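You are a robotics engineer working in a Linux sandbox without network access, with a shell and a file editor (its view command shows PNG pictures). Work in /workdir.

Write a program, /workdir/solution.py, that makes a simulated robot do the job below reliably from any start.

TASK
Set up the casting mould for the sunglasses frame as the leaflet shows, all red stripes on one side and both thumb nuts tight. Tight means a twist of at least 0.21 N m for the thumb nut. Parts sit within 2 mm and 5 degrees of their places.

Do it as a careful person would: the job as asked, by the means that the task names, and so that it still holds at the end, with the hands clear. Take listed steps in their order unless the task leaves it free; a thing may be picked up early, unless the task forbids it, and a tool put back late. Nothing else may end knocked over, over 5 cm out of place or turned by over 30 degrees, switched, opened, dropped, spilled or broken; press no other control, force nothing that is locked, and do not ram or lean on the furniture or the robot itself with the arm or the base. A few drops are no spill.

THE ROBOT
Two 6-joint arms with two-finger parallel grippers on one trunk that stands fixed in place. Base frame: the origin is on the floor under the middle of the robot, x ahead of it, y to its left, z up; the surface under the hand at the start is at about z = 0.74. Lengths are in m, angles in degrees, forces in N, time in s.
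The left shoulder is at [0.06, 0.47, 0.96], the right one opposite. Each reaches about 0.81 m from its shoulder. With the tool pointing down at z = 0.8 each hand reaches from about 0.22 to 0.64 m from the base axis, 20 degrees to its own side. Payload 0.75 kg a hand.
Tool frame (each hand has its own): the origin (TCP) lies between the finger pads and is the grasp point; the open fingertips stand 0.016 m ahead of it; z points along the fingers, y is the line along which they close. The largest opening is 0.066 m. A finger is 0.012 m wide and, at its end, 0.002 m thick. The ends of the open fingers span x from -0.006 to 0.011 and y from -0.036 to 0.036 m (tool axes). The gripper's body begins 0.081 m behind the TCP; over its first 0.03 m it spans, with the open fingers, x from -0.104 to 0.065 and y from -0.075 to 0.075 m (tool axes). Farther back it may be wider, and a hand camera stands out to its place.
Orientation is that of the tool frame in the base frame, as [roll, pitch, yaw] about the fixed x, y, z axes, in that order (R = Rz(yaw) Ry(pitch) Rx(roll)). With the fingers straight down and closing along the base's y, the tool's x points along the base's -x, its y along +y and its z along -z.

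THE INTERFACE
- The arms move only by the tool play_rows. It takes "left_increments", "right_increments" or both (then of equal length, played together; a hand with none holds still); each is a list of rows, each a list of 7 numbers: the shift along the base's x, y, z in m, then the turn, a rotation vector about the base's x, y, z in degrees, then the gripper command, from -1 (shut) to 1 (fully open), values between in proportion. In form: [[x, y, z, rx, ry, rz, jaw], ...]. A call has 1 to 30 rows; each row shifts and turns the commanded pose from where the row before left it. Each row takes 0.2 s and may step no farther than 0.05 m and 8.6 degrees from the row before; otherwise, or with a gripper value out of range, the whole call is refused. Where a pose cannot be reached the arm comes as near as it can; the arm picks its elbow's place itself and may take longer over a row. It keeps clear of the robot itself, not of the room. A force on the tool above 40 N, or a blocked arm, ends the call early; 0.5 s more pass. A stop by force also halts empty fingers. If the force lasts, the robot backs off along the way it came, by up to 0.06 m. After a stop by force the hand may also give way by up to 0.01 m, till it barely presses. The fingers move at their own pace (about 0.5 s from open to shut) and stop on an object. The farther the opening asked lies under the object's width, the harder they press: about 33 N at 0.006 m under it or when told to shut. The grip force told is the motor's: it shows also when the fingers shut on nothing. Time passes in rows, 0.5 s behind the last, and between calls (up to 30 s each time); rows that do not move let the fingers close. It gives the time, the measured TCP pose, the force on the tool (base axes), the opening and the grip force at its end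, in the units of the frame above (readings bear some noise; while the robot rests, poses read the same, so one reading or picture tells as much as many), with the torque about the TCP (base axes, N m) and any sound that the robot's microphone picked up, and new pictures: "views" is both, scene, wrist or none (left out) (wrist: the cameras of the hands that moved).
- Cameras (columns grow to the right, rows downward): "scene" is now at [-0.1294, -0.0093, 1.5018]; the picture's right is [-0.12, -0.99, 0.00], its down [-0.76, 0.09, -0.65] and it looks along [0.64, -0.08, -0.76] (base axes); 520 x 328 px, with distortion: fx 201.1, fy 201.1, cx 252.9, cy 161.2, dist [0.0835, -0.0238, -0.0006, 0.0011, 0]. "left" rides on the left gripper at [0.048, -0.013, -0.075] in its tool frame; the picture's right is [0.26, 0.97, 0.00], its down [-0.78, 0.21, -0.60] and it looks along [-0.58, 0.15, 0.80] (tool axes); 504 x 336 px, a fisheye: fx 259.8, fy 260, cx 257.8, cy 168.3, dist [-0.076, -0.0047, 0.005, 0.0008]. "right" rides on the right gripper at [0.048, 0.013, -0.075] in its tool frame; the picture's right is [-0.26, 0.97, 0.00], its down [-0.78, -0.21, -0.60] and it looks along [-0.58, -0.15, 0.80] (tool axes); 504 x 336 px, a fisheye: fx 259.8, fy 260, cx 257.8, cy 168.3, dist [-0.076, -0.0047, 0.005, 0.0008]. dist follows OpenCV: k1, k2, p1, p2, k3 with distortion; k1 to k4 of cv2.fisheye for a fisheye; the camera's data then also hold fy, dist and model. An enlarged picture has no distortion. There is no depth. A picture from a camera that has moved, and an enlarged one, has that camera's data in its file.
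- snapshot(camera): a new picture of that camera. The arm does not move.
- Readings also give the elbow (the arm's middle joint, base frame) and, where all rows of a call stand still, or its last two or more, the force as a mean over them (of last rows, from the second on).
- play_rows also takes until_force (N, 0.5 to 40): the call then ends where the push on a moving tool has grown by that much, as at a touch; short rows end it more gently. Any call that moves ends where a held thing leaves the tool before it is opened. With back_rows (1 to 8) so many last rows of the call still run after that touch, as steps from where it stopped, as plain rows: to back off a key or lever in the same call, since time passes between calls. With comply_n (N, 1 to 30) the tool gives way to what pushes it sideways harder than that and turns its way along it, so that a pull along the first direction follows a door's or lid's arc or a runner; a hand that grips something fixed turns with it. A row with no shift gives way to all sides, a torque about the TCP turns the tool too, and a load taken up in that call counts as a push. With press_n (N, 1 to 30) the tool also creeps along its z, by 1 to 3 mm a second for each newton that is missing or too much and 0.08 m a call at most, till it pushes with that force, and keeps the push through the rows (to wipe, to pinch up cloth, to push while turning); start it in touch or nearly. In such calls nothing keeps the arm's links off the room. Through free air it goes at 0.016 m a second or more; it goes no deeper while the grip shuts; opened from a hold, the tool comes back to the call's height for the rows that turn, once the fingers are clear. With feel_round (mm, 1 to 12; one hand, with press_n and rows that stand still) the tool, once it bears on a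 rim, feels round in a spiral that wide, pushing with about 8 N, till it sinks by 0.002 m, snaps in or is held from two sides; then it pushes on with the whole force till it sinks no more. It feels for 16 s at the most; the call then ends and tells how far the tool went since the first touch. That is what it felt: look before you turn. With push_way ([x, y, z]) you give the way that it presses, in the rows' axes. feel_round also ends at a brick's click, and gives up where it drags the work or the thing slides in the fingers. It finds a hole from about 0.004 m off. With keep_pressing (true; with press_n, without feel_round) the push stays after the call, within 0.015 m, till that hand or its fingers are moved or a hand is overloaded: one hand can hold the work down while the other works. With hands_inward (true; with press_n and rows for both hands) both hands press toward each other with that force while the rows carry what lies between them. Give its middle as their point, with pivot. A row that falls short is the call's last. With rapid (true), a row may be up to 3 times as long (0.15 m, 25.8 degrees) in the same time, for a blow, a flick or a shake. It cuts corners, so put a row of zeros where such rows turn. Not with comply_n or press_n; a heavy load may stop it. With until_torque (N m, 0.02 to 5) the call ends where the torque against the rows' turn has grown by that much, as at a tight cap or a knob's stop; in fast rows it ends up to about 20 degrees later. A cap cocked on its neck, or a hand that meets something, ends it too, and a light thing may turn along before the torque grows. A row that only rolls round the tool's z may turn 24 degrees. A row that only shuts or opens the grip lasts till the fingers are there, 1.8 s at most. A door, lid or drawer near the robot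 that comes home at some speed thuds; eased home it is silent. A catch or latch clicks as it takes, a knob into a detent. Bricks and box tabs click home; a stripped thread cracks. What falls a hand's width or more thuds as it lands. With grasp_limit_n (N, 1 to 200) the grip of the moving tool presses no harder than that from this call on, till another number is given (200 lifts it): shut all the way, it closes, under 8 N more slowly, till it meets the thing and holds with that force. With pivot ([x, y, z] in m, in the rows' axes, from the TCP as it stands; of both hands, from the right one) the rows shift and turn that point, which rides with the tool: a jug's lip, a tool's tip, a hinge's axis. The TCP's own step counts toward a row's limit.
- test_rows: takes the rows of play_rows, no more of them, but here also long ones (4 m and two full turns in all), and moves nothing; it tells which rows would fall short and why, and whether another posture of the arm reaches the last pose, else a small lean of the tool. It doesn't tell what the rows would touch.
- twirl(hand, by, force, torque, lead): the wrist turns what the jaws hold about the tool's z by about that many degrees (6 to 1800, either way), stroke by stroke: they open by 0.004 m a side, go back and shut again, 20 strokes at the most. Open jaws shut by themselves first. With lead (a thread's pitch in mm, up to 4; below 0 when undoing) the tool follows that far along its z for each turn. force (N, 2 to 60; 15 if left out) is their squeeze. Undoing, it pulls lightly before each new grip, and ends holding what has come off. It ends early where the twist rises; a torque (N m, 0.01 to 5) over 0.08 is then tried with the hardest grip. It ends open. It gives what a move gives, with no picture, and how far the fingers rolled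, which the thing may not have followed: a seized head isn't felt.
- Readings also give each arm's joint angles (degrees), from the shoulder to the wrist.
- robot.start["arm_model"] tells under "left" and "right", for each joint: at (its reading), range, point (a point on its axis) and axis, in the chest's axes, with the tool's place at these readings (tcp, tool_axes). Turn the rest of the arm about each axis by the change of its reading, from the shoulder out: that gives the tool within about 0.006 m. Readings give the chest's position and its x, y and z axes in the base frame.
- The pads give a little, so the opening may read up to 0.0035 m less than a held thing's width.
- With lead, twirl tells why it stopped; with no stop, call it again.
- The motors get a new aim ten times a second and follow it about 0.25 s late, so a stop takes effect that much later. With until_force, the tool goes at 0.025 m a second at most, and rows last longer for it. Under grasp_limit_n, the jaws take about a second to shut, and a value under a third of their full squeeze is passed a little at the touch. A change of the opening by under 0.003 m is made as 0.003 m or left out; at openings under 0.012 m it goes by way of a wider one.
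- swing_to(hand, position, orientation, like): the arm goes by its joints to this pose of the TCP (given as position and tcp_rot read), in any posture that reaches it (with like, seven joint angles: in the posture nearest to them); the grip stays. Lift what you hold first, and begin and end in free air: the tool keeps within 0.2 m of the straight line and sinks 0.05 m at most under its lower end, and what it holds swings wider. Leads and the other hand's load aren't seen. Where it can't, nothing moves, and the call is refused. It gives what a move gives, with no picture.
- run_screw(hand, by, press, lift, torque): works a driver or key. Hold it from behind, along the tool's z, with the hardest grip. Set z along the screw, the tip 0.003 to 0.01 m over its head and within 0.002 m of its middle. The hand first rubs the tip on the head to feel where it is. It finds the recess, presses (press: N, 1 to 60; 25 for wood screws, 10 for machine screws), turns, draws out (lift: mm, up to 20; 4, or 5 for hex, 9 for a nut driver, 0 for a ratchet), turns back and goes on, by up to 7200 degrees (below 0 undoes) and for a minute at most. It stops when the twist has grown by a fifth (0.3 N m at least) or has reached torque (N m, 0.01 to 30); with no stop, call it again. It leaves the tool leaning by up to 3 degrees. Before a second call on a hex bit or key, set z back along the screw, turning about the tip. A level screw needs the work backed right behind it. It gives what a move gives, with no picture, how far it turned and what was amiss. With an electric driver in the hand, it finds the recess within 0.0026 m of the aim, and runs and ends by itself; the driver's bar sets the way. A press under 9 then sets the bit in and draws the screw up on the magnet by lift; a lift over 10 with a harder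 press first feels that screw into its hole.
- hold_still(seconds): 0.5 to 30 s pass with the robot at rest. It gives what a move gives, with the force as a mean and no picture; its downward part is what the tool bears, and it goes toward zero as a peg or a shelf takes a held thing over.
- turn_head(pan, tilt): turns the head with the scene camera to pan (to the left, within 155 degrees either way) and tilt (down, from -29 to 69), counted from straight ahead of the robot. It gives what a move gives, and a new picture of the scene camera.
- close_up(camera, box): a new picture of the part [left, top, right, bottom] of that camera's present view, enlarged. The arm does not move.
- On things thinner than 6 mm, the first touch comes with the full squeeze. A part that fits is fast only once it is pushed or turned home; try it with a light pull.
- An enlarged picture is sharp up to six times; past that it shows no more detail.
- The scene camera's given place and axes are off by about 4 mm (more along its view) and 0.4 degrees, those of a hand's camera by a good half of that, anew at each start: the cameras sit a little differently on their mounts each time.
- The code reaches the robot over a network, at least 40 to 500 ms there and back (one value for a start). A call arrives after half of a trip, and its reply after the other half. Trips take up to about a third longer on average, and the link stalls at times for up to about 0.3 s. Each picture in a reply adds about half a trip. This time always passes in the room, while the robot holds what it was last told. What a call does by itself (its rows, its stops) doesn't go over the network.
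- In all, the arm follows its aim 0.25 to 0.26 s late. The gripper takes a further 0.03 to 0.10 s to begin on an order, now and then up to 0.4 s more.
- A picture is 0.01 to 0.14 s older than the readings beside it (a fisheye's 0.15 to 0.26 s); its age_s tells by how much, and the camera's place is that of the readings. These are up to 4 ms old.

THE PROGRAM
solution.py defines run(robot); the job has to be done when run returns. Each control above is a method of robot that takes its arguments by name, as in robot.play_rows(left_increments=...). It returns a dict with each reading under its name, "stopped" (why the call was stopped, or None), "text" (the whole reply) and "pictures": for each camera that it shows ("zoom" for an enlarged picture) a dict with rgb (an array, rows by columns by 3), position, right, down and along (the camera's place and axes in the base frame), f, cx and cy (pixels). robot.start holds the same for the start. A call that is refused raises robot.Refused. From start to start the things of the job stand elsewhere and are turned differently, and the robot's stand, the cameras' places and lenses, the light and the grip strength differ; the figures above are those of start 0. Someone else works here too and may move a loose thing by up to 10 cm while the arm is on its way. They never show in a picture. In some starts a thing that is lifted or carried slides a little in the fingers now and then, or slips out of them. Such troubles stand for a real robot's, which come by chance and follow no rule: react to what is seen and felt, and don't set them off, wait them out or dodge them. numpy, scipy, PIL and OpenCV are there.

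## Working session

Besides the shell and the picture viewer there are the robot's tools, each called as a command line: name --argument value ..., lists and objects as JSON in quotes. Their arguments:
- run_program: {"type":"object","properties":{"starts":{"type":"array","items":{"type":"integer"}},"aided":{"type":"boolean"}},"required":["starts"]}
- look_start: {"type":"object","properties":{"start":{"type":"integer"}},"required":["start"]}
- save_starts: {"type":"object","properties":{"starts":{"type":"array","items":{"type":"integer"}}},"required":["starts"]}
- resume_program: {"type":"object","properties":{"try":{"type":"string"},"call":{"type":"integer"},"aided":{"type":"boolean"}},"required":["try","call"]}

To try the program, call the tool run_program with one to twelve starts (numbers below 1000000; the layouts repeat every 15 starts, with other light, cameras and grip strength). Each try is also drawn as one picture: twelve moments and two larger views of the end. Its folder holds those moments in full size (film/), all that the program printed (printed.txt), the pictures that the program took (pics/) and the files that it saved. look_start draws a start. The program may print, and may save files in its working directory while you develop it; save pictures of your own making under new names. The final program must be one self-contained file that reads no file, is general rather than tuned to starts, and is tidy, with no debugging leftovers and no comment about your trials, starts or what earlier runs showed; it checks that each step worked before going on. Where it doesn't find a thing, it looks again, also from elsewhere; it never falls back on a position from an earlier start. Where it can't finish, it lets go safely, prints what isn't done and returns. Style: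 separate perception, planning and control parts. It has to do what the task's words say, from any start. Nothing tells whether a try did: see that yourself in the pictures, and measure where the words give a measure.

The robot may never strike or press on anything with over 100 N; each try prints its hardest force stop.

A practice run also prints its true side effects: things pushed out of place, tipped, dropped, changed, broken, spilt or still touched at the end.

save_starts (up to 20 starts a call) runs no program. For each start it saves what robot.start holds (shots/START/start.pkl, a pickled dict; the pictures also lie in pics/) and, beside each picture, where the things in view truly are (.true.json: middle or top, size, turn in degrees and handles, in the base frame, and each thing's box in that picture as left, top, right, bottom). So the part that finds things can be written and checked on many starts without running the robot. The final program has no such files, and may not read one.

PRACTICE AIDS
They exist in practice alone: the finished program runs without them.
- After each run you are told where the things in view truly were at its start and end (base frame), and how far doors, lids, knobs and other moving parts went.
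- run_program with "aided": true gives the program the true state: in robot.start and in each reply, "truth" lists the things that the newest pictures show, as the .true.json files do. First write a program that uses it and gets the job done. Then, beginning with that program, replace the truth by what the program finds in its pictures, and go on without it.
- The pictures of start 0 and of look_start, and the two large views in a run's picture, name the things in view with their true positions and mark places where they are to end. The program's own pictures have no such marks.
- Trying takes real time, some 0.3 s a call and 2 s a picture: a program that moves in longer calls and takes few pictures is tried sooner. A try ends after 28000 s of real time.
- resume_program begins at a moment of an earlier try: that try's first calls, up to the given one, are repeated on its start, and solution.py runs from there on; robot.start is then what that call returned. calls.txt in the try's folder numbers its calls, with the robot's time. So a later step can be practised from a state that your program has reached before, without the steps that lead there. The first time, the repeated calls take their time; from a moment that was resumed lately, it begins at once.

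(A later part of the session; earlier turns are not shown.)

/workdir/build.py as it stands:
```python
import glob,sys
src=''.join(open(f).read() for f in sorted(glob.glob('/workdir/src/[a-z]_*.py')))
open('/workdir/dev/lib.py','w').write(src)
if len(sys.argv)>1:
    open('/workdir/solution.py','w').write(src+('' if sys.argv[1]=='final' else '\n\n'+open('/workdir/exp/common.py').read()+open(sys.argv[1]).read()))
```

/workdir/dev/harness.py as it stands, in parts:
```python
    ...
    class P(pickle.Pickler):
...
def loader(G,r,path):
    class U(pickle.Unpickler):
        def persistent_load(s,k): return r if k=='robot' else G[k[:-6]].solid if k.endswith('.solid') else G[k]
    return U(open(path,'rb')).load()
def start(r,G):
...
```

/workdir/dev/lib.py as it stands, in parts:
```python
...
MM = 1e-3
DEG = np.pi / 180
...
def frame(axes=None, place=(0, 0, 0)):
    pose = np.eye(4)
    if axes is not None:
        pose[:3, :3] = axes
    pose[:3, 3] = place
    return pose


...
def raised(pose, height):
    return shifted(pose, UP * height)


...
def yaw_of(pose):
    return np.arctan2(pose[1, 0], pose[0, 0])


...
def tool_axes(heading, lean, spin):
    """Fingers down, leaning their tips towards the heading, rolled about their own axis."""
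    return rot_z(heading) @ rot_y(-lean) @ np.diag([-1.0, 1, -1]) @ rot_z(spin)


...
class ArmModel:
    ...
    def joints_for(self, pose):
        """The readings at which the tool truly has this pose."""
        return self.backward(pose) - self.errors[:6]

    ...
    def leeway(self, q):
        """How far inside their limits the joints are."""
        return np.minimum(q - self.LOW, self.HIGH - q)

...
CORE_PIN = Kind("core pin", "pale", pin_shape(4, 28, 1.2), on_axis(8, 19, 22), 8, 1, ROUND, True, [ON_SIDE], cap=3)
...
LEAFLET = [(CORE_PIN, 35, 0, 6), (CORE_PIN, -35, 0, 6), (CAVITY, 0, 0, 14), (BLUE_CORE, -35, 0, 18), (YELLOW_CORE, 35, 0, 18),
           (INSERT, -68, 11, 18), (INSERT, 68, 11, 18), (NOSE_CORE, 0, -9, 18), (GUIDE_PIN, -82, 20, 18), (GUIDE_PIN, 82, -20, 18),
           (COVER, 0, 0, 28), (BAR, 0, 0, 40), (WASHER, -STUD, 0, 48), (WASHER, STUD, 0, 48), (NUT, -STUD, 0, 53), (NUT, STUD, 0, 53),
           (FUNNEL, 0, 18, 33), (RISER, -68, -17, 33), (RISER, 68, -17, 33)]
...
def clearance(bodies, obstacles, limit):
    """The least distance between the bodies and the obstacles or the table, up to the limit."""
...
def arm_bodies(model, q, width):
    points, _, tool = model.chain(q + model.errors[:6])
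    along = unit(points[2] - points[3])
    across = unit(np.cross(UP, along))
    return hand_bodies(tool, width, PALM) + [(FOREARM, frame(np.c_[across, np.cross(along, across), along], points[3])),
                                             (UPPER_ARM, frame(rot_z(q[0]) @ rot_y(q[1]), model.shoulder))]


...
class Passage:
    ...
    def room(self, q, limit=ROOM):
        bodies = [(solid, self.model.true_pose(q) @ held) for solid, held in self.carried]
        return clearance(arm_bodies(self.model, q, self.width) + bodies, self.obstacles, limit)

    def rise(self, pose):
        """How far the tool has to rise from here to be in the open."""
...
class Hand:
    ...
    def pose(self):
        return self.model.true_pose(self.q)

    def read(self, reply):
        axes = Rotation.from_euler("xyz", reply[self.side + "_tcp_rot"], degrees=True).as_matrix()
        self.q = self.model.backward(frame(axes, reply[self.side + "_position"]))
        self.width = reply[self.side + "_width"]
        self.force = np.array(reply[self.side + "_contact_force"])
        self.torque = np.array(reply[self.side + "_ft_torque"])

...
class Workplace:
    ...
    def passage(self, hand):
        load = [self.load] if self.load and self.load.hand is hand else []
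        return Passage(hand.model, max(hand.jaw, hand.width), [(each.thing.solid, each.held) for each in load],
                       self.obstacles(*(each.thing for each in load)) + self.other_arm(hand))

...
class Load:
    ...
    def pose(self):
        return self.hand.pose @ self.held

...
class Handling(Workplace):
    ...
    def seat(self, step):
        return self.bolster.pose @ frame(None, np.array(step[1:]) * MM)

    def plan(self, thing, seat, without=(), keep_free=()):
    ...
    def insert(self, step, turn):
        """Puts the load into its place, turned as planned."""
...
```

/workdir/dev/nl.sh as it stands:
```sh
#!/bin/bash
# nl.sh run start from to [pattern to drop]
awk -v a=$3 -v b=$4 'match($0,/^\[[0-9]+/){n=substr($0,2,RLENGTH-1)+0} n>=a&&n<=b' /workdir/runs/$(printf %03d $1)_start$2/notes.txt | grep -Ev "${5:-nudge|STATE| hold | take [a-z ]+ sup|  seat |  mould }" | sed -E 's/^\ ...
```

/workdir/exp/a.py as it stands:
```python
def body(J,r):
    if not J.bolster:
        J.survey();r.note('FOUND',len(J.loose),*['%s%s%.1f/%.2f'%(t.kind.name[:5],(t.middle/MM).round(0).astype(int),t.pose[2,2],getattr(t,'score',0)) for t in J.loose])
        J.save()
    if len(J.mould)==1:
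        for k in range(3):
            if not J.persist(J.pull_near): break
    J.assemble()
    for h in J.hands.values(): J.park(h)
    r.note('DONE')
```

```bash
cd /workdir && python3 build.py exp/a.py && cat dev/rec.py dev/ld.py
```

```text
import pickle,time,traceback,numpy as np,cv2,os,sys
def packed(r):
    r=dict(r);r.pop('truth',None)
    if r.get('pictures'): r['pictures']={k:{**p,'rgb':cv2.imencode('.jpg',p['rgb'],[1,96,cv2.IMWRITE_JPEG_SAMPLING_FACTOR,cv2.IMWRITE_JPEG_SAMPLING_FACTOR_444])[1]} for k,p in r['pictures'].items()}
    return r
class Rec:
    """records every call of the robot"""
    def __init__(s,robot):
        s._r=robot;s.start=robot.start;s.Refused=robot.Refused;s.tag='';s.t0=time.time();s.notes=open('notes.txt','w',buffering=1);s.now=robot.start.get('time',0)
        s.f=open('log.pk','wb');s.n=0;s.last=dict(name='start',tag='',r=packed(robot.start));s.truth=robot.start.get('truth');s.all_truth={}
    def note(s,*a): print('[%d|%.0f|%.0f|%.0f]'%(s.n,s.now,time.time()-s.t0,time.process_time()),*a,file=s.notes)
    def mark(s,**kw): s.last.update(kw)
    def show(s,name,im): cv2.imwrite('dbg_%04d_%s.jpg'%(s.n,name),im[...,::-1],[1,88])
    def flush(s): pickle.dump(s.last,s.f);s.f.flush()
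    def __getattr__(s,name):
        def f(**kw):
            r=getattr(s._r,name)(**kw);s.now=r.get('time',s.now);s.flush();s.n+=1;s.truth=r.get('truth') or s.truth
            for t in r.get('truth') or (): s.all_truth[t['name'],tuple(t['centre'])]=t
            s.last=dict(name=name,tag=s.tag,kw=kw,r=packed(r),wall=time.time()-s.t0)
            if r.get('stopped'): s.note('STOPPED',name,r['stopped'])
            snd=[l for l in r['text'].split('\n') if 'sound' in l or 'heard' in l]
            if snd: s.note('SOUND',snd)
            return r
        return f
def guarded(robot,body):
    np.set_printoptions(precision=2,suppress=True,linewidth=200);cv2.setNumThreads(1)
    r=Rec(robot);r.note(os.getcwd())
    try: body(r)
    except BaseException: r.note('FAIL',' < '.join('%s:%d'%(f.name,f.lineno) for f in traceback.extract_tb(sys.exc_info()[2])[:1:-1]),repr(sys.exc_info()[1]))
    finally: r.note('end');r.flush()
import pickle,glob,cv2,numpy as np
from PIL import Image
np.set_printoptions(precision=3,suppress=True,linewidth=200)
def load(run,start=None):
    return pickle.load(open(sorted(glob.glob(f'/workdir/runs/{run:03d}_start{"*" if start is None else start}/log.pkl'))[0],'rb'))
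def pics(L):
    return [(e.get('tag',''),k,p,e) for e in L for k,p in e['r'].get('pictures',{}).items()]
def mont(ims,out='/workdir/v/a.png',cols=3,scale=1,labels=None):
    w=max(i.shape[1] for i in ims);h=max(i.shape[0] for i in ims);rows=(len(ims)+cols-1)//cols
    M=np.zeros((h*rows,w*cols,3),np.uint8)
    for k,i in enumerate(ims):
        i=np.ascontiguousarray(i).copy()
        if i.ndim==2: i=np.dstack([i]*3)
        if labels: cv2.putText(i,str(labels[k]),(4,14),0,.45,(255,0,255),1)
        M[(k//cols)*h:(k//cols)*h+i.shape[0],(k%cols)*w:(k%cols)*w+i.shape[1]]=i
    if scale!=1: M=cv2.resize(M,None,fx=scale,fy=scale,interpolation=cv2.INTER_AREA if scale<1 else cv2.INTER_CUBIC)
    Image.fromarray(M).save(out)
def plot(series,W=520,Hh=300,title=''):
    im=np.full((Hh,W,3),255,np.uint8);X=np.concatenate([s[0] for s in series]);Y=np.concatenate([s[1] for s in series])
    x0,x1,y0,y1=X.min(),X.max()+1e-9,Y.min(),Y.max()+1e-9
    cols=[(220,0,0),(0,140,0),(0,0,220),(200,120,0),(160,0,160),(0,150,150)]
    for k,(x,y) in enumerate(series):
        p=np.c_[10+(np.array(x)-x0)/(x1-x0)*(W-20),Hh-10-(np.array(y)-y0)/(y1-y0)*(Hh-35)].astype(np.int32)
        cv2.polylines(im,[p],False,cols[k%6],1)
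        for a in p: cv2.circle(im,tuple(map(int,a)),1,cols[k%6],-1)
    cv2.putText(im,'%s x %.3g..%.3g y %.3g..%.3g'%(title,x0,x1,y0,y1),(4,14),0,.42,(0,0,0));return im
def load(run,start=None):
    d=sorted(glob.glob(f'/workdir/runs/{run:03d}_start{"*" if start is None else start}'))[0]
    if glob.glob(d+'/log.pkl'): return pickle.load(open(d+'/log.pkl','rb'))
    f=open(d+'/log.pk','rb');L=[]
    while True:
        try: L.append(pickle.load(f))
        except EOFError: break
    class Pic(dict):
        def __getitem__(s,k): return cv2.imdecode(dict.__getitem__(s,k),1) if k=='rgb' else dict.__getitem__(s,k)
    for e in L:
        for k in e['r'].get('pictures',{}): e['r']['pictures'][k]=Pic(e['r']['pictures'][k])
    return L
```

run_program --starts '[0,2,3,11]' --aided true

```text
start 0: the program ran to its end; ended at 300 s after 159 calls; force stops 0; side effects: none; picture: runs/019_start0/film.png
truly, at the start (base frame, m): cavity plate middle [0.435, 0.284, 0.766], turned -105.0 degrees; cover plate middle [0.529, 0.258, 0.765], turned -105.0 degrees; clamp bar middle [0.606, 0.237, 0.763], turned -105.0 degrees; blue lens core middle [0.607, -0.424, 0.763], turned 152.0 degrees; yellow lens core middle [0.407, -0.251, 0.763], turned -90.0 degrees; nose core middle [0.569, -0.207, 0.763], turned 34.0 degrees; hinge insert middle [0.464, -0.223, 0.756], turned -90.0 degrees; guide pin middle [0.464, -0.305, 0.756], turned -90.0 degrees; thick washer middle [0.521, -0.233, 0.761], turned -90.0 degrees; hinge insert middle [0.367, -0.288, 0.751], turned -149.0 degrees; guide pin middle [0.366, -0.247, 0.751], turned -177.0 degrees; thick washer middle [0.521, -0.289, 0.761], turned -90.0 degrees; vent riser middle [0.45, -0.459, 0.762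], turned -7.0 degrees; pouring funnel middle [0.587, -0.325, 0.767], turned -90.0 degrees; thumb nut middle [0.547, -0.384, 0.759], turned 96.0 degrees; thumb nut middle [0.45, -0.344, 0.759], turned -130.0 degrees
truly, at the end (base frame, m): cavity plate middle [0.435, 0.284, 0.766], turned -105.0 degrees; cover plate middle [0.529, 0.258, 0.765], turned -105.0 degrees; clamp bar middle [0.606, 0.237, 0.763], turned -105.0 degrees; blue lens core middle [0.607, -0.424, 0.763], turned 152.0 degrees; yellow lens core middle [0.407, -0.251, 0.763], turned -90.0 degrees; nose core middle [0.569, -0.207, 0.763], turned 34.0 degrees; hinge insert middle [0.464, -0.223, 0.756], turned -90.0 degrees; guide pin middle [0.464, -0.305, 0.756], turned -90.0 degrees; core pin middle [0.543, -0.456, 0.754], turned -118.0 degrees; thick washer middle [0.521, -0.233, 0.761], turned -90.0 degrees; vent riser middle [0.632, -0.25, 0.762], turned -142.0 degrees; hinge insert middle [0.367, -0.288, 0.751], turned -149.0 degrees; guide pin middle [0.366, -0.247, 0.751], turned -177.0 degrees; core pin middle [0.628, -0.306, 0.754], turned -135.0 degrees; thick washer middle [0.521, -0.289, 0.761], turned -90.0 degrees; vent riser middle [0.45, -0.459, 0.762], turned -7.0 degrees

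start 2: the program ran to its end; ended at 298 s after 144 calls; force stops 0; side effects: none; picture: runs/019_start2/film.png
truly, at the start (base frame, m): cavity plate middle [0.392, 0.245, 0.766], turned -82.0 degrees; cover plate middle [0.488, 0.258, 0.765], turned -82.0 degrees; clamp bar middle [0.567, 0.27, 0.763], turned -82.0 degrees; blue lens core middle [0.343, -0.399, 0.763], turned 93.0 degrees; yellow lens core middle [0.343, -0.272, 0.763], turned 87.0 degrees; nose core middle [0.537, -0.201, 0.763], turned -86.0 degrees; hinge insert middle [0.34, -0.193, 0.751], turned -75.0 degrees; thick washer middle [0.471, -0.233, 0.761], turned -90.0 degrees; vent riser middle [0.537, -0.247, 0.767], turned -90.0 degrees; hinge insert middle [0.388, -0.191, 0.751], turned 104.0 degrees; guide pin middle [0.458, -0.455, 0.751], turned -149.0 degrees; core pin middle [0.414, -0.428, 0.759], turned -90.0 degrees; thick washer middle [0.471, -0.289, 0.761], turned -90.0 degrees; vent riser middle [0.597, -0.454, 0.746], turned -96.0 degrees; pouring funnel middle [0.537, -0.325, 0.767], turned -90.0 degrees; thumb nut middle [0.547, -0.381, 0.759], turned 4.0 degrees
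truly, at the end (base frame, m): cavity plate middle [0.392, 0.245, 0.766], turned -82.0 degrees; cover plate middle [0.488, 0.258, 0.765], turned -82.0 degrees; clamp bar middle [0.567, 0.27, 0.763], turned -82.0 degrees; blue lens core middle [0.343, -0.399, 0.763], turned 93.0 degrees; yellow lens core middle [0.343, -0.272, 0.763], turned 87.0 degrees; nose core middle [0.537, -0.201, 0.763], turned -86.0 degrees; core pin middle [0.582, -0.374, 0.754], turned 110.0 degrees; thick washer middle [0.471, -0.233, 0.761], turned -90.0 degrees; vent riser middle [0.537, -0.247, 0.767], turned -90.0 degrees; hinge insert middle [0.388, -0.191, 0.751], turned 104.0 degrees; thick washer middle [0.471, -0.289, 0.761], turned -90.0 degrees; pouring funnel middle [0.537, -0.325, 0.767], turned -90.0 degrees; thumb nut middle [0.547, -0.381, 0.759], turned 4.0 degrees; thumb nut middle [0.352, -0.344, 0.759], turned -99.0 degrees; bolster plate middle [0.399, -0.044, 0.775], turned -91.0 degrees; right mould parts board middle [0.449, -0.325, 0.751], turned -90.0 degrees

start 3: the program ran to its end; ended at 1794 s after 857 calls; force stops 0; side effects: mould upper is still touched; picture: runs/019_start3/film.png
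truly, at the start (base frame, m): cavity plate middle [0.506, 0.233, 0.766], turned -91.0 degrees; cover plate middle [0.603, 0.232, 0.765], turned -91.0 degrees; clamp bar middle [0.683, 0.231, 0.763], turned -91.0 degrees; blue lens core middle [0.474, -0.376, 0.763], turned 35.0 degrees; yellow lens core middle [0.462, -0.251, 0.763], turned -90.0 degrees; nose core middle [0.498, -0.409, 0.763], turned -137.0 degrees; hinge insert middle [0.493, -0.19, 0.751], turned -125.0 degrees; core pin middle [0.502, -0.458, 0.754], turned -30.0 degrees; thick washer middle [0.576, -0.233, 0.761], turned -90.0 degrees; vent riser middle [0.696, -0.193, 0.762], turned -26.0 degrees; hinge insert middle [0.519, -0.264, 0.756], turned -90.0 degrees; core pin middle [0.713, -0.242, 0.754], turned 163.0 degrees; thick washer middle [0.576, -0.289, 0.761], turned -90.0 degrees; vent riser middle [0.553, -0.457, 0.762], turned -153.0 degrees; pouring funnel middle [0.642, -0.325, 0.767], turned -90.0 degrees; thumb nut middle [0.554, -0.35, 0.759], turned 36.0 degrees
truly, at the end (base frame, m): cavity plate middle [0.464, -0.045, 0.761], turned -103.0 degrees; cover plate middle [0.464, -0.048, 0.829], turned -102.0 degrees; clamp bar middle [0.683, 0.231, 0.763], turned -91.0 degrees; blue lens core middle [0.472, -0.012, 0.769], turned -103.0 degrees; yellow lens core middle [0.457, -0.079, 0.769], turned -103.0 degrees; nose core middle [0.455, -0.043, 0.769], turned -102.0 degrees; hinge insert middle [0.46, -0.114, 0.77], turned 78.0 degrees; guide pin middle [0.427, -0.121, 0.769], turned 21.0 degrees; core pin middle [0.456, -0.08, 0.76], turned -137.0 degrees; thick washer middle [0.574, -0.233, 0.761], turned -90.0 degrees; vent riser middle [0.696, -0.193, 0.762],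 turned -26.0 degrees; thick washer middle [0.574, -0.289, 0.761], turned -90.0 degrees; vent riser middle [0.553, -0.457, 0.762], turned -153.0 degrees; pouring funnel middle [0.64, -0.325, 0.767], turned -90.0 degrees; thumb nut middle [0.552, -0.35, 0.759], turned 36.0 degrees; thumb nut middle [0.598, -0.436, 0.759], turned -10.0 degrees

start 11: the program ran to its end; ended at 404 s after 181 calls; force stops 0; side effects: mould riser on the floor; picture: runs/019_start11/film.png
truly, at the start (base frame, m): cavity plate middle [0.482, 0.224, 0.766], turned -106.0 degrees; cover plate middle [0.575, 0.197, 0.765], turned -106.0 degrees; clamp bar middle [0.651, 0.174, 0.763], turned -106.0 degrees; blue lens core middle [0.496, -0.403, 0.763], turned 49.0 degrees; yellow lens core middle [0.457, -0.301, 0.763], turned -90.0 degrees; nose core middle [0.467, -0.521, 0.75], turned -5.0 degrees; hinge insert middle [0.417, -0.262, 0.751], turned 81.0 degrees; guide pin middle [0.514, -0.355, 0.756], turned -90.0 degrees; core pin middle [0.416, -0.303, 0.754], turned 45.0 degrees; thick washer middle [0.571, -0.283, 0.761], turned -90.0 degrees; vent riser middle [0.48, -0.226, 0.746], turned 3.0 degrees; guide pin middle [0.421, -0.386, 0.751], turned -88.0 degrees; core pin middle [0.416, -0.426, 0.754], turned -120.0 degrees; thick washer middle [0.571, -0.339, 0.761], turned -90.0 degrees; vent riser middle [0.637, -0.453, 0.767], turned -90.0 degrees; pouring funnel middle [0.683, -0.384, 0.762], turned 135.0 degrees
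truly, at the end (base frame, m): cavity plate middle [0.482, 0.224, 0.766], turned -106.0 degrees; cover plate middle [0.575, 0.197, 0.765], turned -106.0 degrees; clamp bar middle [0.651, 0.174, 0.763], turned -106.0 degrees; blue lens core middle [0.496, -0.403, 0.763], turned 49.0 degrees; yellow lens core middle [0.457, -0.301, 0.763], turned -90.0 degrees; nose core middle [0.467, -0.521, 0.75], turned -5.0 degrees; hinge insert middle [0.417, -0.262, 0.751], turned 81.0 degrees; guide pin middle [0.514, -0.355, 0.756], turned -90.0 degrees; core pin middle [0.416, -0.303, 0.754], turned 45.0 degrees; thick washer middle [0.571, -0.283, 0.761], turned -90.0 degrees; vent riser middle [-0.182, -0.496, 0.006], turned 126.0 degrees; hinge insert middle [0.593, -0.509, 0.751], turned 12.0 degrees; guide pin middle [0.421, -0.386, 0.751], turned -88.0 degrees; core pin middle [0.416, -0.426, 0.754], turned -120.0 degrees; thick washer middle [0.571, -0.339, 0.761], turned -90.0 degrees; vent riser middle [0.637, -0.453, 0.767], turned -90.0 degrees
```

```bash
cd /workdir && for s in 0 2 11 3; do echo == $s; grep -E "TROUBLE|FAIL|STOPPED|SOUND|pulled|  seat|stud|aside" runs/019_start$s/notes.txt | sed -E 's/ +/ /g' | cut -c1-200; done
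```

```text
== 0
[83|124|184|64] stud right cost 0.61 w8 final True lean 5>5 q [44. 42. 83. -0. 60. 25.] end [ 400. -141. 754.]
[100|192|207|64] stud left cost 0.75 w8 final True lean 20>20 q [ -47. 39. 90. -17. 34. -138.] end [400. 52. 754.]
[141|274|269|65] pulled [398.97 -44.61] -92.72458115988614
[143|282|272|65] TROUBLE there is no free way for the right arm
[145|284|273|66] TROUBLE there is no free way for the right arm
[147|286|274|66] TROUBLE there is no free way for the right arm
[149|289|275|66] TROUBLE there is no free way for the right arm
[151|291|277|67] TROUBLE there is no free way for the right arm
[153|293|278|67] TROUBLE there is no free way for the right arm
[155|296|279|68] TROUBLE there is no free way for the right arm
[157|298|280|68] TROUBLE there is no free way for the right arm
[159|300|281|68] FAIL route:1301 < travel:1528 < take:1738 < fetch:1956 < advance:2013 < persist:2034 < assemble:2051 < body:2065 Trouble('there is no free way for the right arm')
== 2
[85|152|188|58] stud right cost 0.60 w8 final True lean 0>0 q [ 44. 38. 90. 2. 53. -133.] end [ 400. -141. 754.]
[95|211|206|59] stud left cost 0.64 w8 final True lean 10>10 q [ -48. 44. 78. -7. 50. -132.] end [399. 53. 754.]
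[126|270|248|59] pulled [400.64 -43.4 ] -90.64140386746769
[128|277|251|60] TROUBLE there is no free way for the right arm
[130|280|252|60] TROUBLE there is no free way for the right arm
[132|283|254|60] TROUBLE there is no free way for the right arm
[134|285|255|61] TROUBLE there is no free way for the right arm
[136|288|256|61] TROUBLE there is no free way for the right arm
[138|290|258|62] TROUBLE there is no free way for the right arm
[140|293|259|62] TROUBLE there is no free way for the right arm
[142|295|260|63] TROUBLE there is no free way for the right arm
[144|298|261|63] FAIL route:1301 < travel:1528 < take:1738 < fetch:1956 < advance:2013 < persist:2034 < assemble:2051 < body:2065 Trouble('there is no free way for the right arm')
== 11
[83|157|195|64] aside riser right cost 1.55 w12 final True lean 0>0 q [ 62. 46. 77. -2. 56. -119.] end [277. -20. 746.]
[96|219|218|65] aside riser right cost 1.35 w12 final True lean 90>0 q [ 50. 35. 101. -1. 44. -12.] end [ 349. -121. 746.]
[107|243|232|65] SOUND ['heard: thud, thud, thud, thud']
[108|247|233|65] stud right cost 0.63 w8 final True lean 10>10 q [38. 43. 82. -0. 65. 5.] end [ 418. -191. 754.]
[117|270|242|65] stud left cost 1.38 w8 final True lean 40>40 q [-39. 58. 61. -45. 62. -78.] end [417. 3. 754.]
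[163|372|319|66] pulled [417.88 -92.79] -91.3731804591562
[165|380|322|67] TROUBLE there is no free way for the right arm
[167|382|323|67] TROUBLE there is no free way for the right arm
[169|386|325|68] TROUBLE there is no free way for the right arm
[171|388|326|68] TROUBLE there is no free way for the right arm
[173|392|328|69] TROUBLE there is no free way for the right arm
[175|394|330|69] TROUBLE there is no free way for the right arm
[177|398|332|70] TROUBLE there is no free way for the right arm
[179|400|333|70] TROUBLE there is no free way for the right arm
[181|403|334|70] FAIL route:1301 < travel:1528 < take:1738 < fetch:1956 < advance:2013 < persist:2034 < assemble:2051 < body:2065 Trouble('there is no free way for the right arm')
== 3
[83|148|197|69] stud right cost 0.95 w8 final True lean 30>30 q [ 50. 56. 60. -29. 78. -62.] end [ 468. -140. 754.]
[93|207|216|69] stud left cost 1.82 w8 final True lean 40>40 q [-33. 53. 71. -48. 54. -77.] end [467. 55. 754.]
[123|269|258|70] STOPPED play_rows stopped in row 4 (left hand): the held thing left the tool; the commanded pose is now the measured one
[123|269|258|70] TROUBLE the left arm was stopped: stopped in row 4 (left hand): the held thing left the tool; the commanded pose is now the measured one
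[125|271|259|70] stud right cost 0.95 w8 final True lean 30>30 q [ 50. 56. 60. -29. 78. -62.] end [ 468. -140. 754.]
[127|275|262|70] TROUBLE the mould is not where it was
[139|299|277|71] stud right cost 0.61 w8 final True lean 5>5 q [ 40. 49. 69. -0. 68. -10.] end [ 448. -141. 754.]
[149|321|284|72] stud left cost 0.99 w8 final True lean 30>30 q [ -40. 47. 79. -30. 32. -123.] end [486. 49. 754.]
[182|397|343|72] pulled [470.86 -44.95] -102.0914171513824
[219|469|391|74] seat core pin side 0.8 high 0.6..0.8 sup 0.65
[253|550|442|76] TROUBLE the core pin does not go into its place
[278|592|472|77] seat core pin side 0.6 high 0.5..0.6 sup 0.78
[326|699|571|80] seat cavity plate side 1.0 high 0.2..0.7 sup 0.69
[361|766|621|83] seat blue lens core side 0.9 high -0.7..-0.2 sup 0.66
[393|827|668|86] seat yellow lens core side 0.6 high -1.1..-0.0 sup 0.70
[498|1014|813|93] seat hinge insert side 1.0 high 0.2..0.5 sup 0.76
[533|1082|874|95] seat hinge insert side 0.1 high 0.9..1.0 sup 0.75
[573|1151|928|98] seat nose core side 0.5 high -0.5..-0.3 sup 0.74
[625|1258|1054|100] seat guide pin side 0.0 high 0.0..0.0 sup 0.00
[625|1258|1054|100] TROUBLE the guide pin is not to be seen in its place
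[664|1335|1161|103] seat guide pin side 1.9 high 2.1..2.6 sup 0.61
[724|1468|1295|107] seat guide pin side 0.6 high 0.4..0.7 sup 0.77
[767|1568|1444|110] TROUBLE the cover plate does not go into its place
[810|1688|1691|112] TROUBLE the cover plate does not go into its place
[842|1772|1874|114] TROUBLE the cover plate does not go into its place
[845|1779|1889|114] TROUBLE the cover plate cannot be put aside
[848|1783|1892|114] TROUBLE the cover plate cannot be put aside
[851|1786|1895|114] TROUBLE the cover plate cannot be put aside
[854|1790|1898|114] TROUBLE the cover plate cannot be put aside
[857|1794|1901|114] FAIL put_aside:1890 < deliver:1969 < advance:2009 < persist:2034 < assemble:2051 < body:2065 Trouble('the cover plate cannot be put aside')
```

```bash
cd /workdir && ls runs/019_start0/*.pk runs/019_start3/*.pk && cat > dev/st.py <<'E'
import sys,glob,numpy as np,types,cv2
sys.path.insert(0,'/workdir/dev')
np.set_printoptions(precision=2,suppress=True,linewidth=200)
G={'__name__':'lib'};exec(compile(open('/workdir/dev/lib.py').read(),'/workdir/dev/lib.py','exec'),G)
import harness
class R:
    class Refused(Exception): pass
def state(run,start,n=None):
    fs=sorted(glob.glob(f'/workdir/runs/{run:03d}_start{start}/state_*.pk'))
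    f=fs[-1] if n is None else [x for x in fs if int(x[-7:-3])<=n][-1]
    return harness.loader(G,R(),f)
globals().update({k:v for k,v in G.items() if not k.startswith('__')})
E
cat > dev/r1.py <<'E'
from st import *
J=state(19,0,141);h=J.hands['right']
print(h.q/DEG,h.pose[:3,3],J.hands['left'].q/DEG)
for t in J.uprights: print('upright',t.pose[:3,3],yaw_of(t.pose)/DEG,t.solid.boxes)
J.hands['left'].q=J.models['left'].joints_for(frame(tool_axes(0,0,0),(0.25,0.42,1.05)))
step=LEAFLET[0]
for t in J.loose:
    if t.kind is step[0]:
        m=J.plan(t,J.seat(step));print(t.middle,m and (m.cost,m.side))
        if m:
            above=raised(m.start@m.grip.pose@frame(None,(0,0,-0.022)),0.018);P=J.passage(h)
            g=h.model.joints_for(raised(above,P.rise(above)));print('goal',g/DEG,P.room(g)/MM,P.room(h.q)/MM)
            for q in np.linspace(h.q,g,10):
                B=arm_bodies(h.model,q,h.width);print((q/DEG).round(0),[round(clearance([b],P.obstacles,.05)/MM) for b in B])
E
cd dev && python3 r1.py; sed -n '/class TableMap/,/^def lay_flat/p' ../src/e_survey.py
```

```text
runs/019_start0/log.pk
runs/019_start0/state_0083.pk
runs/019_start0/state_0141.pk
runs/019_start0/state_0145.pk
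runs/019_start0/state_0147.pk
runs/019_start0/state_0149.pk
runs/019_start0/state_0151.pk
runs/019_start0/state_0153.pk
runs/019_start0/state_0155.pk
runs/019_start0/state_0157.pk
runs/019_start3/log.pk
runs/019_start3/state_0083.pk
runs/019_start3/state_0182.pk
runs/019_start3/state_0219.pk
runs/019_start3/state_0278.pk
runs/019_start3/state_0326.pk
runs/019_start3/state_0361.pk
runs/019_start3/state_0393.pk
runs/019_start3/state_0418.pk
runs/019_start3/state_0442.pk
runs/019_start3/state_0465.pk
runs/019_start3/state_0498.pk
runs/019_start3/state_0533.pk
runs/019_start3/state_0573.pk
runs/019_start3/state_0629.pk
runs/019_start3/state_0664.pk
runs/019_start3/state_0724.pk
[44.82 37.8  83.72 -1.77 62.52 27.31] [ 0.4  -0.14  0.81] [ -46.43   36.04   89.33  -16.67   37.91 -139.16]
upright [ 0.3  -0.64  0.74] 0.0 [[[-0.7 -0.1  0. ]
  [ 0.7  0.   0.7]]]
upright [0.   0.   0.74] 0.0 [[[ 0.7  -0.29  0.  ]
  [ 0.94  0.16  0.32]]]
[ 0.54 -0.46  0.75] (np.float64(0.6014910340309143), 'right')
goal [ 2.49 36.36 84.14 -2.69 59.33 35.05] 18.0 2.7457931703077416
[45. 38. 84. -2. 63. 27.] [3, 4, 50, 50, 50]
[40. 38. 84. -2. 62. 28.] [12, 33, 50, 50, 50]
[35. 37. 84. -2. 62. 29.] [26, 22, 50, 50, 50]
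[31. 37. 84. -2. 61. 30.] [26, 26, 50, 50, 50]
[26. 37. 84. -2. 61. 31.] [30, 31, 50, 50, 50]
[21. 37. 84. -2. 61. 32.] [30, 30, 50, 50, 50]
[17. 37. 84. -2. 60. 32.] [34, 30, 50, 50, 50]
[12. 37. 84. -2. 60. 33.] [29, 29, 50, 50, 50]
[ 7. 37. 84. -3. 60. 34.] [30, 31, 50, 50, 50]
[ 2. 36. 84. -3. 59. 35.] [30, 30, 50, 50, 50]
[ 0.63 -0.31  0.75] (np.float64(0.6643036007881165), 'right')
goal [ 15.91  50.72  57.29   1.2   62.49 -22.8 ] 18.0 2.7457931703077416
[45. 38. 84. -2. 63. 27.] [3, 4, 50, 50, 50]
[42. 39. 81. -1. 63. 22.] [13, 20, 50, 50, 50]
[38. 41. 78. -1. 63. 16.] [34, 37, 50, 50, 50]
[35. 42. 75. -1. 63. 11.] [39, 33, 50, 50, 50]
[32. 44. 72. -0. 63.  5.] [35, 34, 50, 50, 50]
[29. 45. 69. -0. 63. -1.] [29, 29, 50, 50, 50]
[26. 46. 66.  0. 62. -6.] [22, 22, 50, 50, 50]
[ 22.  48.  63.   1.  62. -12.] [36, 34, 35, 50, 50]
[ 19.  49.  60.   1.  62. -17.] [22, 17, 30, 50, 50]
[ 16.  51.  57.   1.  62. -23.] [19, 20, 29, 50, 50]
class TableMap:
    """The scene picture laid flat on the table, with its tints counted from the table's own."""

    CELL, CORNER, CELLS = 2.5 * MM, np.array([0.15, -0.8]), (360, 600)

    def __init__(self, picture):
        self.picture = picture
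        self.places = self.CORNER + self.CELL * np.moveaxis(np.indices(self.CELLS), 0, -1)
        tints = self.tints_at(0, 0)
        middle = tints[(np.abs(self.places - [0.55, -0.05]) < [0.2, 0.42]).all(-1)]
        counts, *bins = np.histogram2d(middle[:, 0], middle[:, 1], 100, [(-0.6, 0.6)] * 2)
        peak = np.unravel_index(ndimage.gaussian_filter(counts, 1.5).argmax(), counts.shape)
        self.tint = np.median(middle[np.hypot(middle[:, 0] - bins[0][peak[0]], middle[:, 1] - bins[1][peak[1]]) < 0.04], axis=0)
        regions, _ = ndimage.label(ndimage.binary_opening(likeness(tints - self.tint, "table") > 0.3, iterations=2))
        self.bare = regions == np.bincount(regions[regions > 0]).argmax()
        self.top = self.covered_by(self.places[self.bare])

    def covered_by(self, points):
        """The cells within the points' convex hull."""
        cells = np.round((points[:, 1::-1] - self.CORNER[::-1]) / self.CELL).astype(np.int32)
        return cv2.fillConvexPoly(np.zeros(self.CELLS, np.uint8), cv2.convexHull(cells), 1) > 0

    def tints_at(self, height, white):
        points = np.dstack([self.places, np.full(self.CELLS, TABLE + height)])
        return self.picture.sample(self.picture.tints, self.picture.pixels(points)) - np.float32(white)

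    def rectangles(self, colour, height, size, count=1):
        """The poses on the table of the patches of this colour that are most like a rectangle of this size."""
        patch = likeness(self.tints_at(height, self.tint), colour) * self.top
        cells = np.round(np.array(size) / self.CELL).astype(int) | 1
        found, merits = [], []
        for yaw in np.arange(-180, -90 if size[0] == size[1] else 0, 2):
            turn = cv2.getRotationMatrix2D((300, 180), -yaw, 1) + [[0, 0, 50], [0, 0, 170]]
            turned = cv2.warpAffine(patch, turn, (700, 700))
            inner, outer = (cv2.boxFilter(turned, -1, (cells[::-1] + grow).tolist(), normalize=False) for grow in (0, 8))
            merit = inner / cells.prod() - (outer - inner) / ((cells + 8).prod() - cells.prod())
            for _ in range(count):
                _, best, _, spot = cv2.minMaxLoc(merit)
                cv2.circle(merit, spot, int(cells.min()), 0, -1)
                found.append([*(self.CORNER + self.CELL * (cv2.invertAffineTransform(turn) @ [*spot, 1])[::-1]), yaw * DEG])
                merits.append(best)
        merits = np.where(np.array(merits) > 0.12, merits, -np.inf)
        return [flat_frame(x, y, TABLE, yaw) for x, y, yaw in distinct(np.array(found), merits, [min(size), min(size), np.inf], count)]

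    def uprights(self, bolster, things):
        """The wall at the table's right edge and the leaflet that stands behind the bolster."""
        x, y = np.moveaxis(self.places - bolster[:2, 3], -1, 0)
        edge = self.places[self.top & (np.abs(x) < 0.1), 1].min()
        found = [Thing(Solid(20).prism(box(1400, 100, 0, 0, -50), 0, 700).finish(), flat_frame(0.3, edge, TABLE, 0), colours=COLOURS)]
        covered = ~self.bare & (x > 0.06) & (x < 0.36) & (np.abs(y) < 0.45)
        for thing in things:
            covered &= ~self.covered_by(apply(thing.pose, 1.1 * thing.solid.corners))
        regions, count = ndimage.label(ndimage.binary_opening(covered, np.ones((21, 21))))
        if count:
            foot = self.places[regions == np.bincount(regions[regions > 0]).argmax()] / MM
            foot = foot[ConvexHull(foot).vertices]
            found.append(Thing(Solid(20).loft([(foot, 0), (foot + [50, 0], 320)]).finish(), frame(None, UP * TABLE), colours=COLOURS))
        return found


def lay_flat(pictures, thing, others, white):
```

```bash
cd /workdir/dev && cat > r1.py <<'E'
from st import *
J=state(19,0,145);h=J.hands['right']
print(h.q/DEG,h.pose[:3,3],h.jaw,h.width,J.hands['left'].q/DEG)
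t=[t for t in J.loose if t.kind is CORE_PIN][0]
m=J.plan(t,J.seat(LEAFLET[0]))
above=raised(m.start@m.grip.pose@frame(None,(0,0,-0.022)),0.018);P=J.passage(h)
print(P.rise(h.pose),P.rise(above))
g=h.model.joints_for(raised(above,P.rise(above)))
for z in np.arange(0,.1,.01):
    q=h.model.joints_for(raised(h.pose,z));print(z,[round(clearance([b],P.obstacles,.05)/MM) for b in arm_bodies(h.model,q,P.width)],h.model.leeway(q)/DEG)
for q in np.linspace(h.q,g,10):
    B=arm_bodies(h.model,q,P.width);print((q/DEG).round(0),[round(clearance([b],P.obstacles,.05)/MM) for b in B])
E
python3 r1.py
```

```text
[44.87 37.32 83.74 -2.03 62.31 27.31] [ 0.4  -0.14  0.81] 0.036000000000000004 0.0357 [-14.62 -30.85 120.55  -0.41  90.72 -13.62]
0.0 0.0
0.0 [13, 13, 50, 50, 50] [120.13  29.68  52.74 162.97  50.31 138.69]
0.01 [13, 13, 50, 50, 50] [120.13  30.67  52.38 162.96  51.65 138.67]
0.02 [13, 13, 50, 50, 50] [120.13  31.62  51.96 162.95  53.02 138.66]
0.03 [14, 14, 50, 50, 50] [120.13  32.53  51.47 162.94  52.59 138.64]
0.04 [24, 24, 50, 50, 50] [120.13  33.39  50.92 162.94  51.16 138.62]
0.05 [33, 34, 50, 50, 50] [120.13  34.22  50.29 162.93  49.71 138.61]
0.06 [43, 44, 50, 50, 50] [120.13  35.    49.6  162.93  48.24 138.59]
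0.07 [50, 50, 50, 50, 50] [120.13  35.74  48.83 162.92  46.74 138.57]
0.08 [50, 50, 50, 50, 50] [120.13  36.43  48.   162.92  45.21 138.55]
0.09 [50, 50, 50, 50, 50] [120.13  37.07  47.09 162.91  43.65 138.54]
[45. 37. 84. -2. 62. 27.] [13, 13, 50, 50, 50]
[40. 37. 84. -2. 62. 28.] [13, 39, 50, 50, 50]
[35. 37. 84. -2. 62. 29.] [35, 23, 50, 50, 50]
[31. 37. 84. -2. 61. 30.] [29, 29, 50, 50, 50]
[26. 37. 84. -2. 61. 31.] [30, 31, 50, 50, 50]
[21. 37. 84. -2. 61. 32.] [32, 32, 50, 50, 50]
[17. 37. 84. -2. 60. 32.] [33, 30, 50, 50, 50]
[12. 37. 84. -3. 60. 33.] [30, 30, 50, 50, 50]
[ 7. 36. 84. -3. 60. 34.] [31, 30, 50, 50, 50]
[ 2. 36. 84. -3. 59. 35.] [30, 30, 50, 50, 50]
```

```bash
cd /workdir && dev/nl.sh 19 11 83 108 "STATE" | cut -c1-150; ls runs/019_start11/dbg*
```

```text
83 FOUND 19 cavit[479 225 766]1.0/0.00 cover[572 198 765]1.0/0.00 clamp[650 175 763]1.0/0.00 blue [493 -402 763]1.0/0.85 yello[454 -299 763]1.0/0.82 f
83 aside riser right cost 1.55 w12 final True lean 0>0 q [62. 46. 77. -2. 56. -119.] end [277. -20. 746.]
86 fit take mm [0.19 -0.94 -0.18] deg [-0.72 -0.37 -0.18] sup 0.75 n 329
88 nudge z24.4 err [1.14 0.72 1.27] [0.3 -0.65 -0.2] dq [0.19 1.13 0.05] F [1. 0. 4.] w17.9
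89 nudge z24.4 err [-0.71 0.53 -1.42] [0.07 -0.18 0.4] dq [-0.05 0.32 -0.] F [-7. -4. 3.] w17.9
90 nudge z13.4 err [-0.86 0.33 0.49] [0.04 -0.09 0.17] dq [-0.04 1.08 -0.] F [-5. -2. 5.] w17.9
91 nudge z7.9 err [-0.64 -0.49 1.3] [0.14 -0.08 0.06] dq [-0.13 0.56 -0.] F [-3. -0. 4.] w17.9
92 nudge z5.4 err [-1.07 -0.41 -0.21] [0.02 0.01 -0.15] dq [0.04 0.49 -0.03] F [-5. -3. 5.] w17.9
92 pinch [-0.7 -0.9 -0.21] [0.02 0.01 -0.15]
96 fit <genexpr> mm [0.41 0.71 0.07] deg [0.33 0.27 -0.19] sup 0.70 n 309
96 fit <genexpr> mm [0.65 0.83 -0.77] deg [-0.15 2. -0.04] sup 0.70 n 307
96 aside riser right cost 1.35 w12 final True lean 90>0 q [50. 35. 101. -1. 44. -12.] end [349. -121. 746.]
100 fit <genexpr> mm [-0.03 -0.02 0.06] deg [0.4 0.05 -0.03] sup 0.67 n 308
100 fit <genexpr> mm [-0.03 -0.03 0.07] deg [0.48 0.04 -0.03] sup 0.67 n 308
101 nudge z23.8 err [0.04 0.43 1.3] [0.21 -0.15 0.09] dq [0.04 1.19 0.13] F [-2. -3. 5.] w10.7
102 nudge z14.8 err [0.6 0.22 0.33] [0.2 0.06 -0.03] dq [-0.1 1.43 -0.19] F [-4. -5. 3.] w10.7
103 nudge z9.8 err [0.88 0.51 1.11] [0.28 -0. -0.14] dq [0.04 0.54 0.04] F [0. -2. 5.] w10.7
104 nudge z6.8 err [-0.61 -0.31 0.25] [-0.27 0.05 -0.25] dq [0.04 0.54 -0.05] F [-1. -2. 6.] w10.7
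105 nudge z3.8 err [-0.69 -0.27 0.66] [-0.36 0.1 0.05] dq [0.02 0.38 -0.07] F [-6. -9. 5.] w10.7
107 SOUND ['heard: thud, thud, thud, thud']
108 stud right cost 0.63 w8 final True lean 10>10 q [38. 43. 82. -0. 65. 5.] end [418. -191. 754.]
runs/019_start11/dbg_0086_take.jpg
runs/019_start11/dbg_0096_<genexpr>.jpg
runs/019_start11/dbg_0100_<genexpr>.jpg
runs/019_start11/dbg_0111_sight_mould.jpg
runs/019_start11/dbg_0119_sight_mould.jpg
runs/019_start11/dbg_0163_sight_mould.jpg
```

View /workdir/runs/019_start11/film.png

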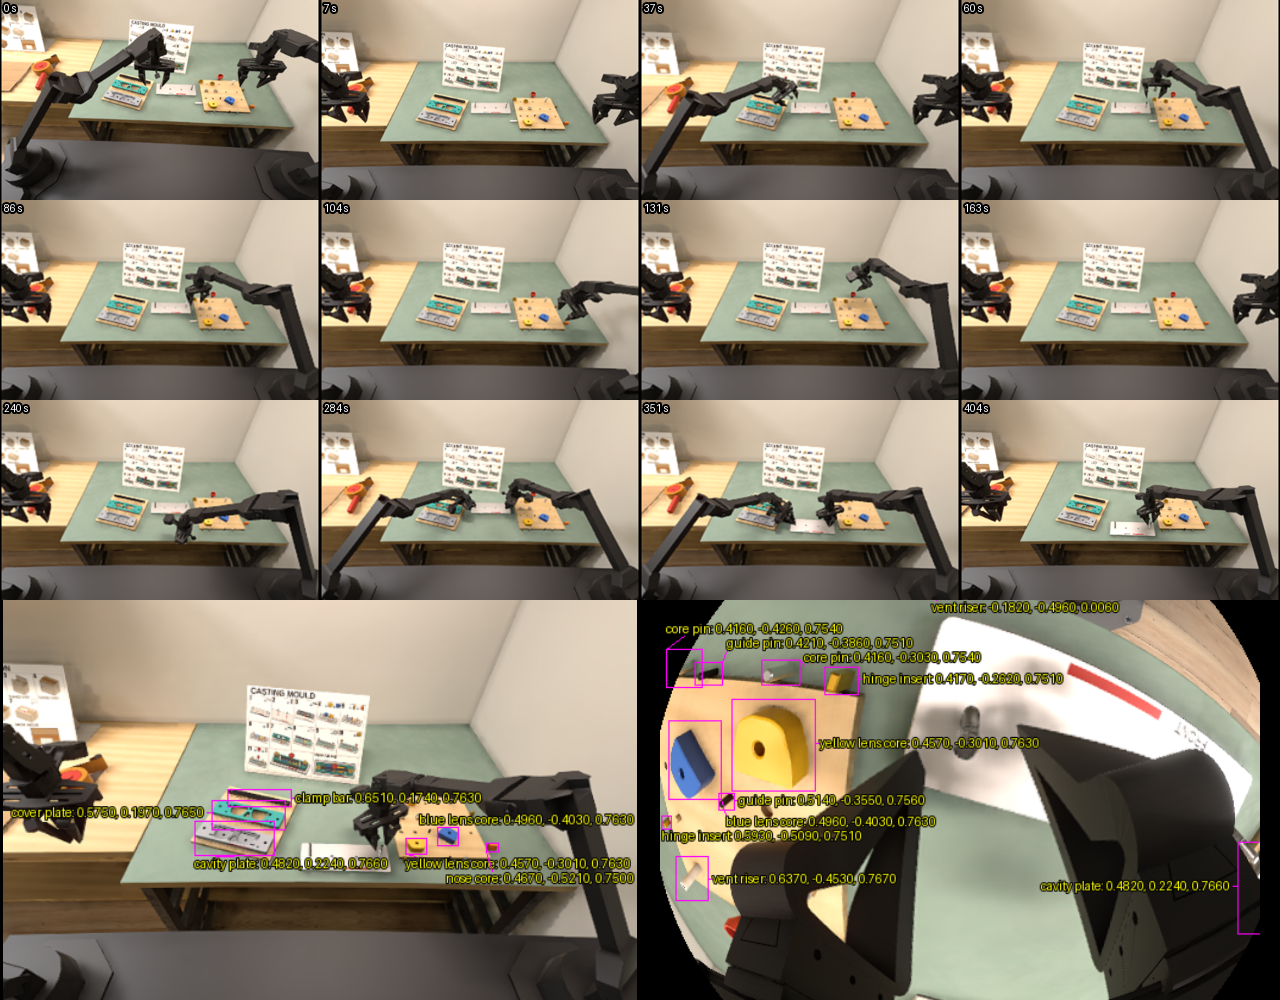

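```bash
cd /workdir && dev/nl.sh 19 3 230 279 "STATE|genexpr" | cut -c1-130
```

```text
232 carry 1 core pin
232 replan core pin right cost 0.90 w8 final True lean 39>39 q [58. 53. 70. -48. 44. -94.] end [476. -13. 746.]
236 nudge z29.0 err [-0.31 -1.38 -0.33] [-0.33 0.18 -0.32] dq [-0.13 1.03 -0.22] F [-9. -13. 5.] w6.7
238 fit sight_mould mm [0.47 1.25 0.32] deg [-0.08 0.31 -0.2] sup 0.82 n 790
239 nudge z22.3 err [0.88 -0.6 -0.5] [0.69 -0.39 0.52] dq [0.01 0.72 0.16] F [1. 2. 3.] w6.7
240 nudge z17.8 err [0.84 1.64 1.98] [0.93 -0.36 0.31] dq [0.23 0.19 0.06] F [-2. -3. 4.] w6.7
241 nudge z17.8 err [0.65 1.28 1.48] [1.01 -0.36 -0.03] dq [-0. 0.11 -0.11] F [-2. -3. 4.] w6.7
242 nudge z17.8 err [0.1 -0.69 -0.22] [0.49 -0.8 0.04] dq [-0. 0.31 -0.03] F [-2. -4. 4.] w6.7
243 nudge z17.8 err [-0.03 -0.86 -0.54] [0.25 -0.72 0.45] dq [-0.06 -0.02 0.07] F [-1. -1. 3.] w6.7
244 nudge z17.8 err [-0.07 -0.75 -0.65] [0.56 -0.69 0.] dq [0.01 0.02 -0.03] F [-5. -7. 3.] w6.7
245 nudge z17.8 err [0.82 1.06 -0.69] [0.83 -0.07 0.04] dq [-0.04 0.04 -0.41] F [-8. -12. 4.] w6.7
245 near [-0.47 1.26 2.81] [0.83 -0.07 0.04]
246 nudge z10.3 err [2.27 0.7 4.72] [1.1 -0.54 0.44] dq [-0.01 0.22 0.28] F [-3. -6. 9.] w6.7
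246 sink [0.61 2.29 8.72] [1.1 -0.54 0.44]
247 bear 0.7 3 [0.45 1.83 8.78] [0.69 -0.38 0.52]
248 bear 1.3 3 [1.17 2.15 8.86] [0.56 -0.69 0.8]
249 bear 0.7 8 [0.37 1.1 8.58] [0.46 -0.4 0.44]
250 bear 2 3 [1.06 1.8 8.58] [0.46 -0.4 0.84]
251 bear 2.8 3 [0.09 0.64 8.43] [0.44 -0.2 0.24]
252 bear 0.7 14 [-0.1 -0.54 7.22] [0.29 -0.22 0.21]
253 home [0.87 -0.87 6.37] [0.46 -0.4 0.14]
253 TROUBLE the core pin does not go into its place
257 carry 1 core pin
257 replan core pin right cost 0.90 w8 final True lean 39>39 q [58. 54. 69. -48. 45. -95.] end [477. -12. 746.]
259 nudge z29.0 err [-0.02 0.48 -1.19] [0.12 0.1 -0.06] dq [0.14 1.39 -0.05] F [-1. -2. 5.] w6.7
261 fit sight_mould mm [-0.23 0.17 0.12] deg [-0.24 0.34 -0.06] sup 0.82 n 756
263 nudge z22.1 err [0.73 0.77 -0.22] [0.32 -0.15 -0.17] dq [0.03 0.75 -0.18] F [1. 2. 5.] w6.7
264 nudge z17.6 err [-1.13 -0.33 -1.47] [-0.33 -0.01 -0.05] dq [-0.06 0.6 -0.04] F [-2. -4. 4.] w6.7
265 nudge z17.6 err [-1.37 -0.9 -2.] [-0.26 0.1 -0.19] dq [-0.09 0.04 -0.01] F [-5. -6. 3.] w6.7
266 nudge z17.6 err [1.59 -0.25 -1.71] [0.41 -0.24 -0.01] dq [0.02 0.1 -0.08] F [0. -0. 3.] w6.7
267 nudge z17.6 err [1.4 -0.14 -2.1] [0.25 -0.25 0.27] dq [0.01 -0.02 0.13] F [3. 6. 1.] w6.7
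268 nudge z17.6 err [-0.36 0.66 -2.68] [-0.02 0.02 0.09] dq [0.08 -0.05 0.08] F [-4. -7. 3.] w6.7
269 nudge z17.6 err [-0.38 0.58 -2.8] [0.05 0.13 0.15] dq [-0.06 -0.04 0.06] F [-6. -10. 3.] w6.7
269 near [-0.69 -0.01 0.7] [0.05 0.13 0.15]
270 nudge z10.1 err [0.82 -0.21 4.56] [0.48 -0.13 -0.25] dq [-0.03 0.16 -0.16] F [-10. -14. 10.] w6.8
270 sink [0.61 0.58 8.56] [0.48 -0.13 -0.25]
271 bear 0.7 3 [0.42 -1.78 4.39] [-0.18 0.11 -0.13]
272 nudge z5.1 err [-0.15 -1.07 1.91] [-0.25 0.01 -0.19] dq [0.03 0.61 -0.43] F [-10. -18. 7.] w6.7
272 sink [0.83 -0.69 0.91] [-0.25 0.01 -0.19]
273 home [0.67 -0.54 0.86] [-0.39 -0.21 0.19]
278 fit sight_mould mm [0.11 -0.02 0.24] deg [-0.1 0.23 0.05] sup 0.80 n 763
278 fit measure mm [0.01 -0.32 0.57] deg [0.4 -0.66 0.02] sup 0.78 n 133
278 seat core pin side 0.6 high 0.5..0.6 sup 0.78
278 TRUTH guide p [585 -193 751] core pi [461 -83 760] core pi [477 -15 760]
278 step 2 cavity plate
278 plan cavity plate left cost 2.24 w60 final True lean 40>40 q [-41. 66. 44. -41. 56. -97.] end [469. -46. 754.]
```

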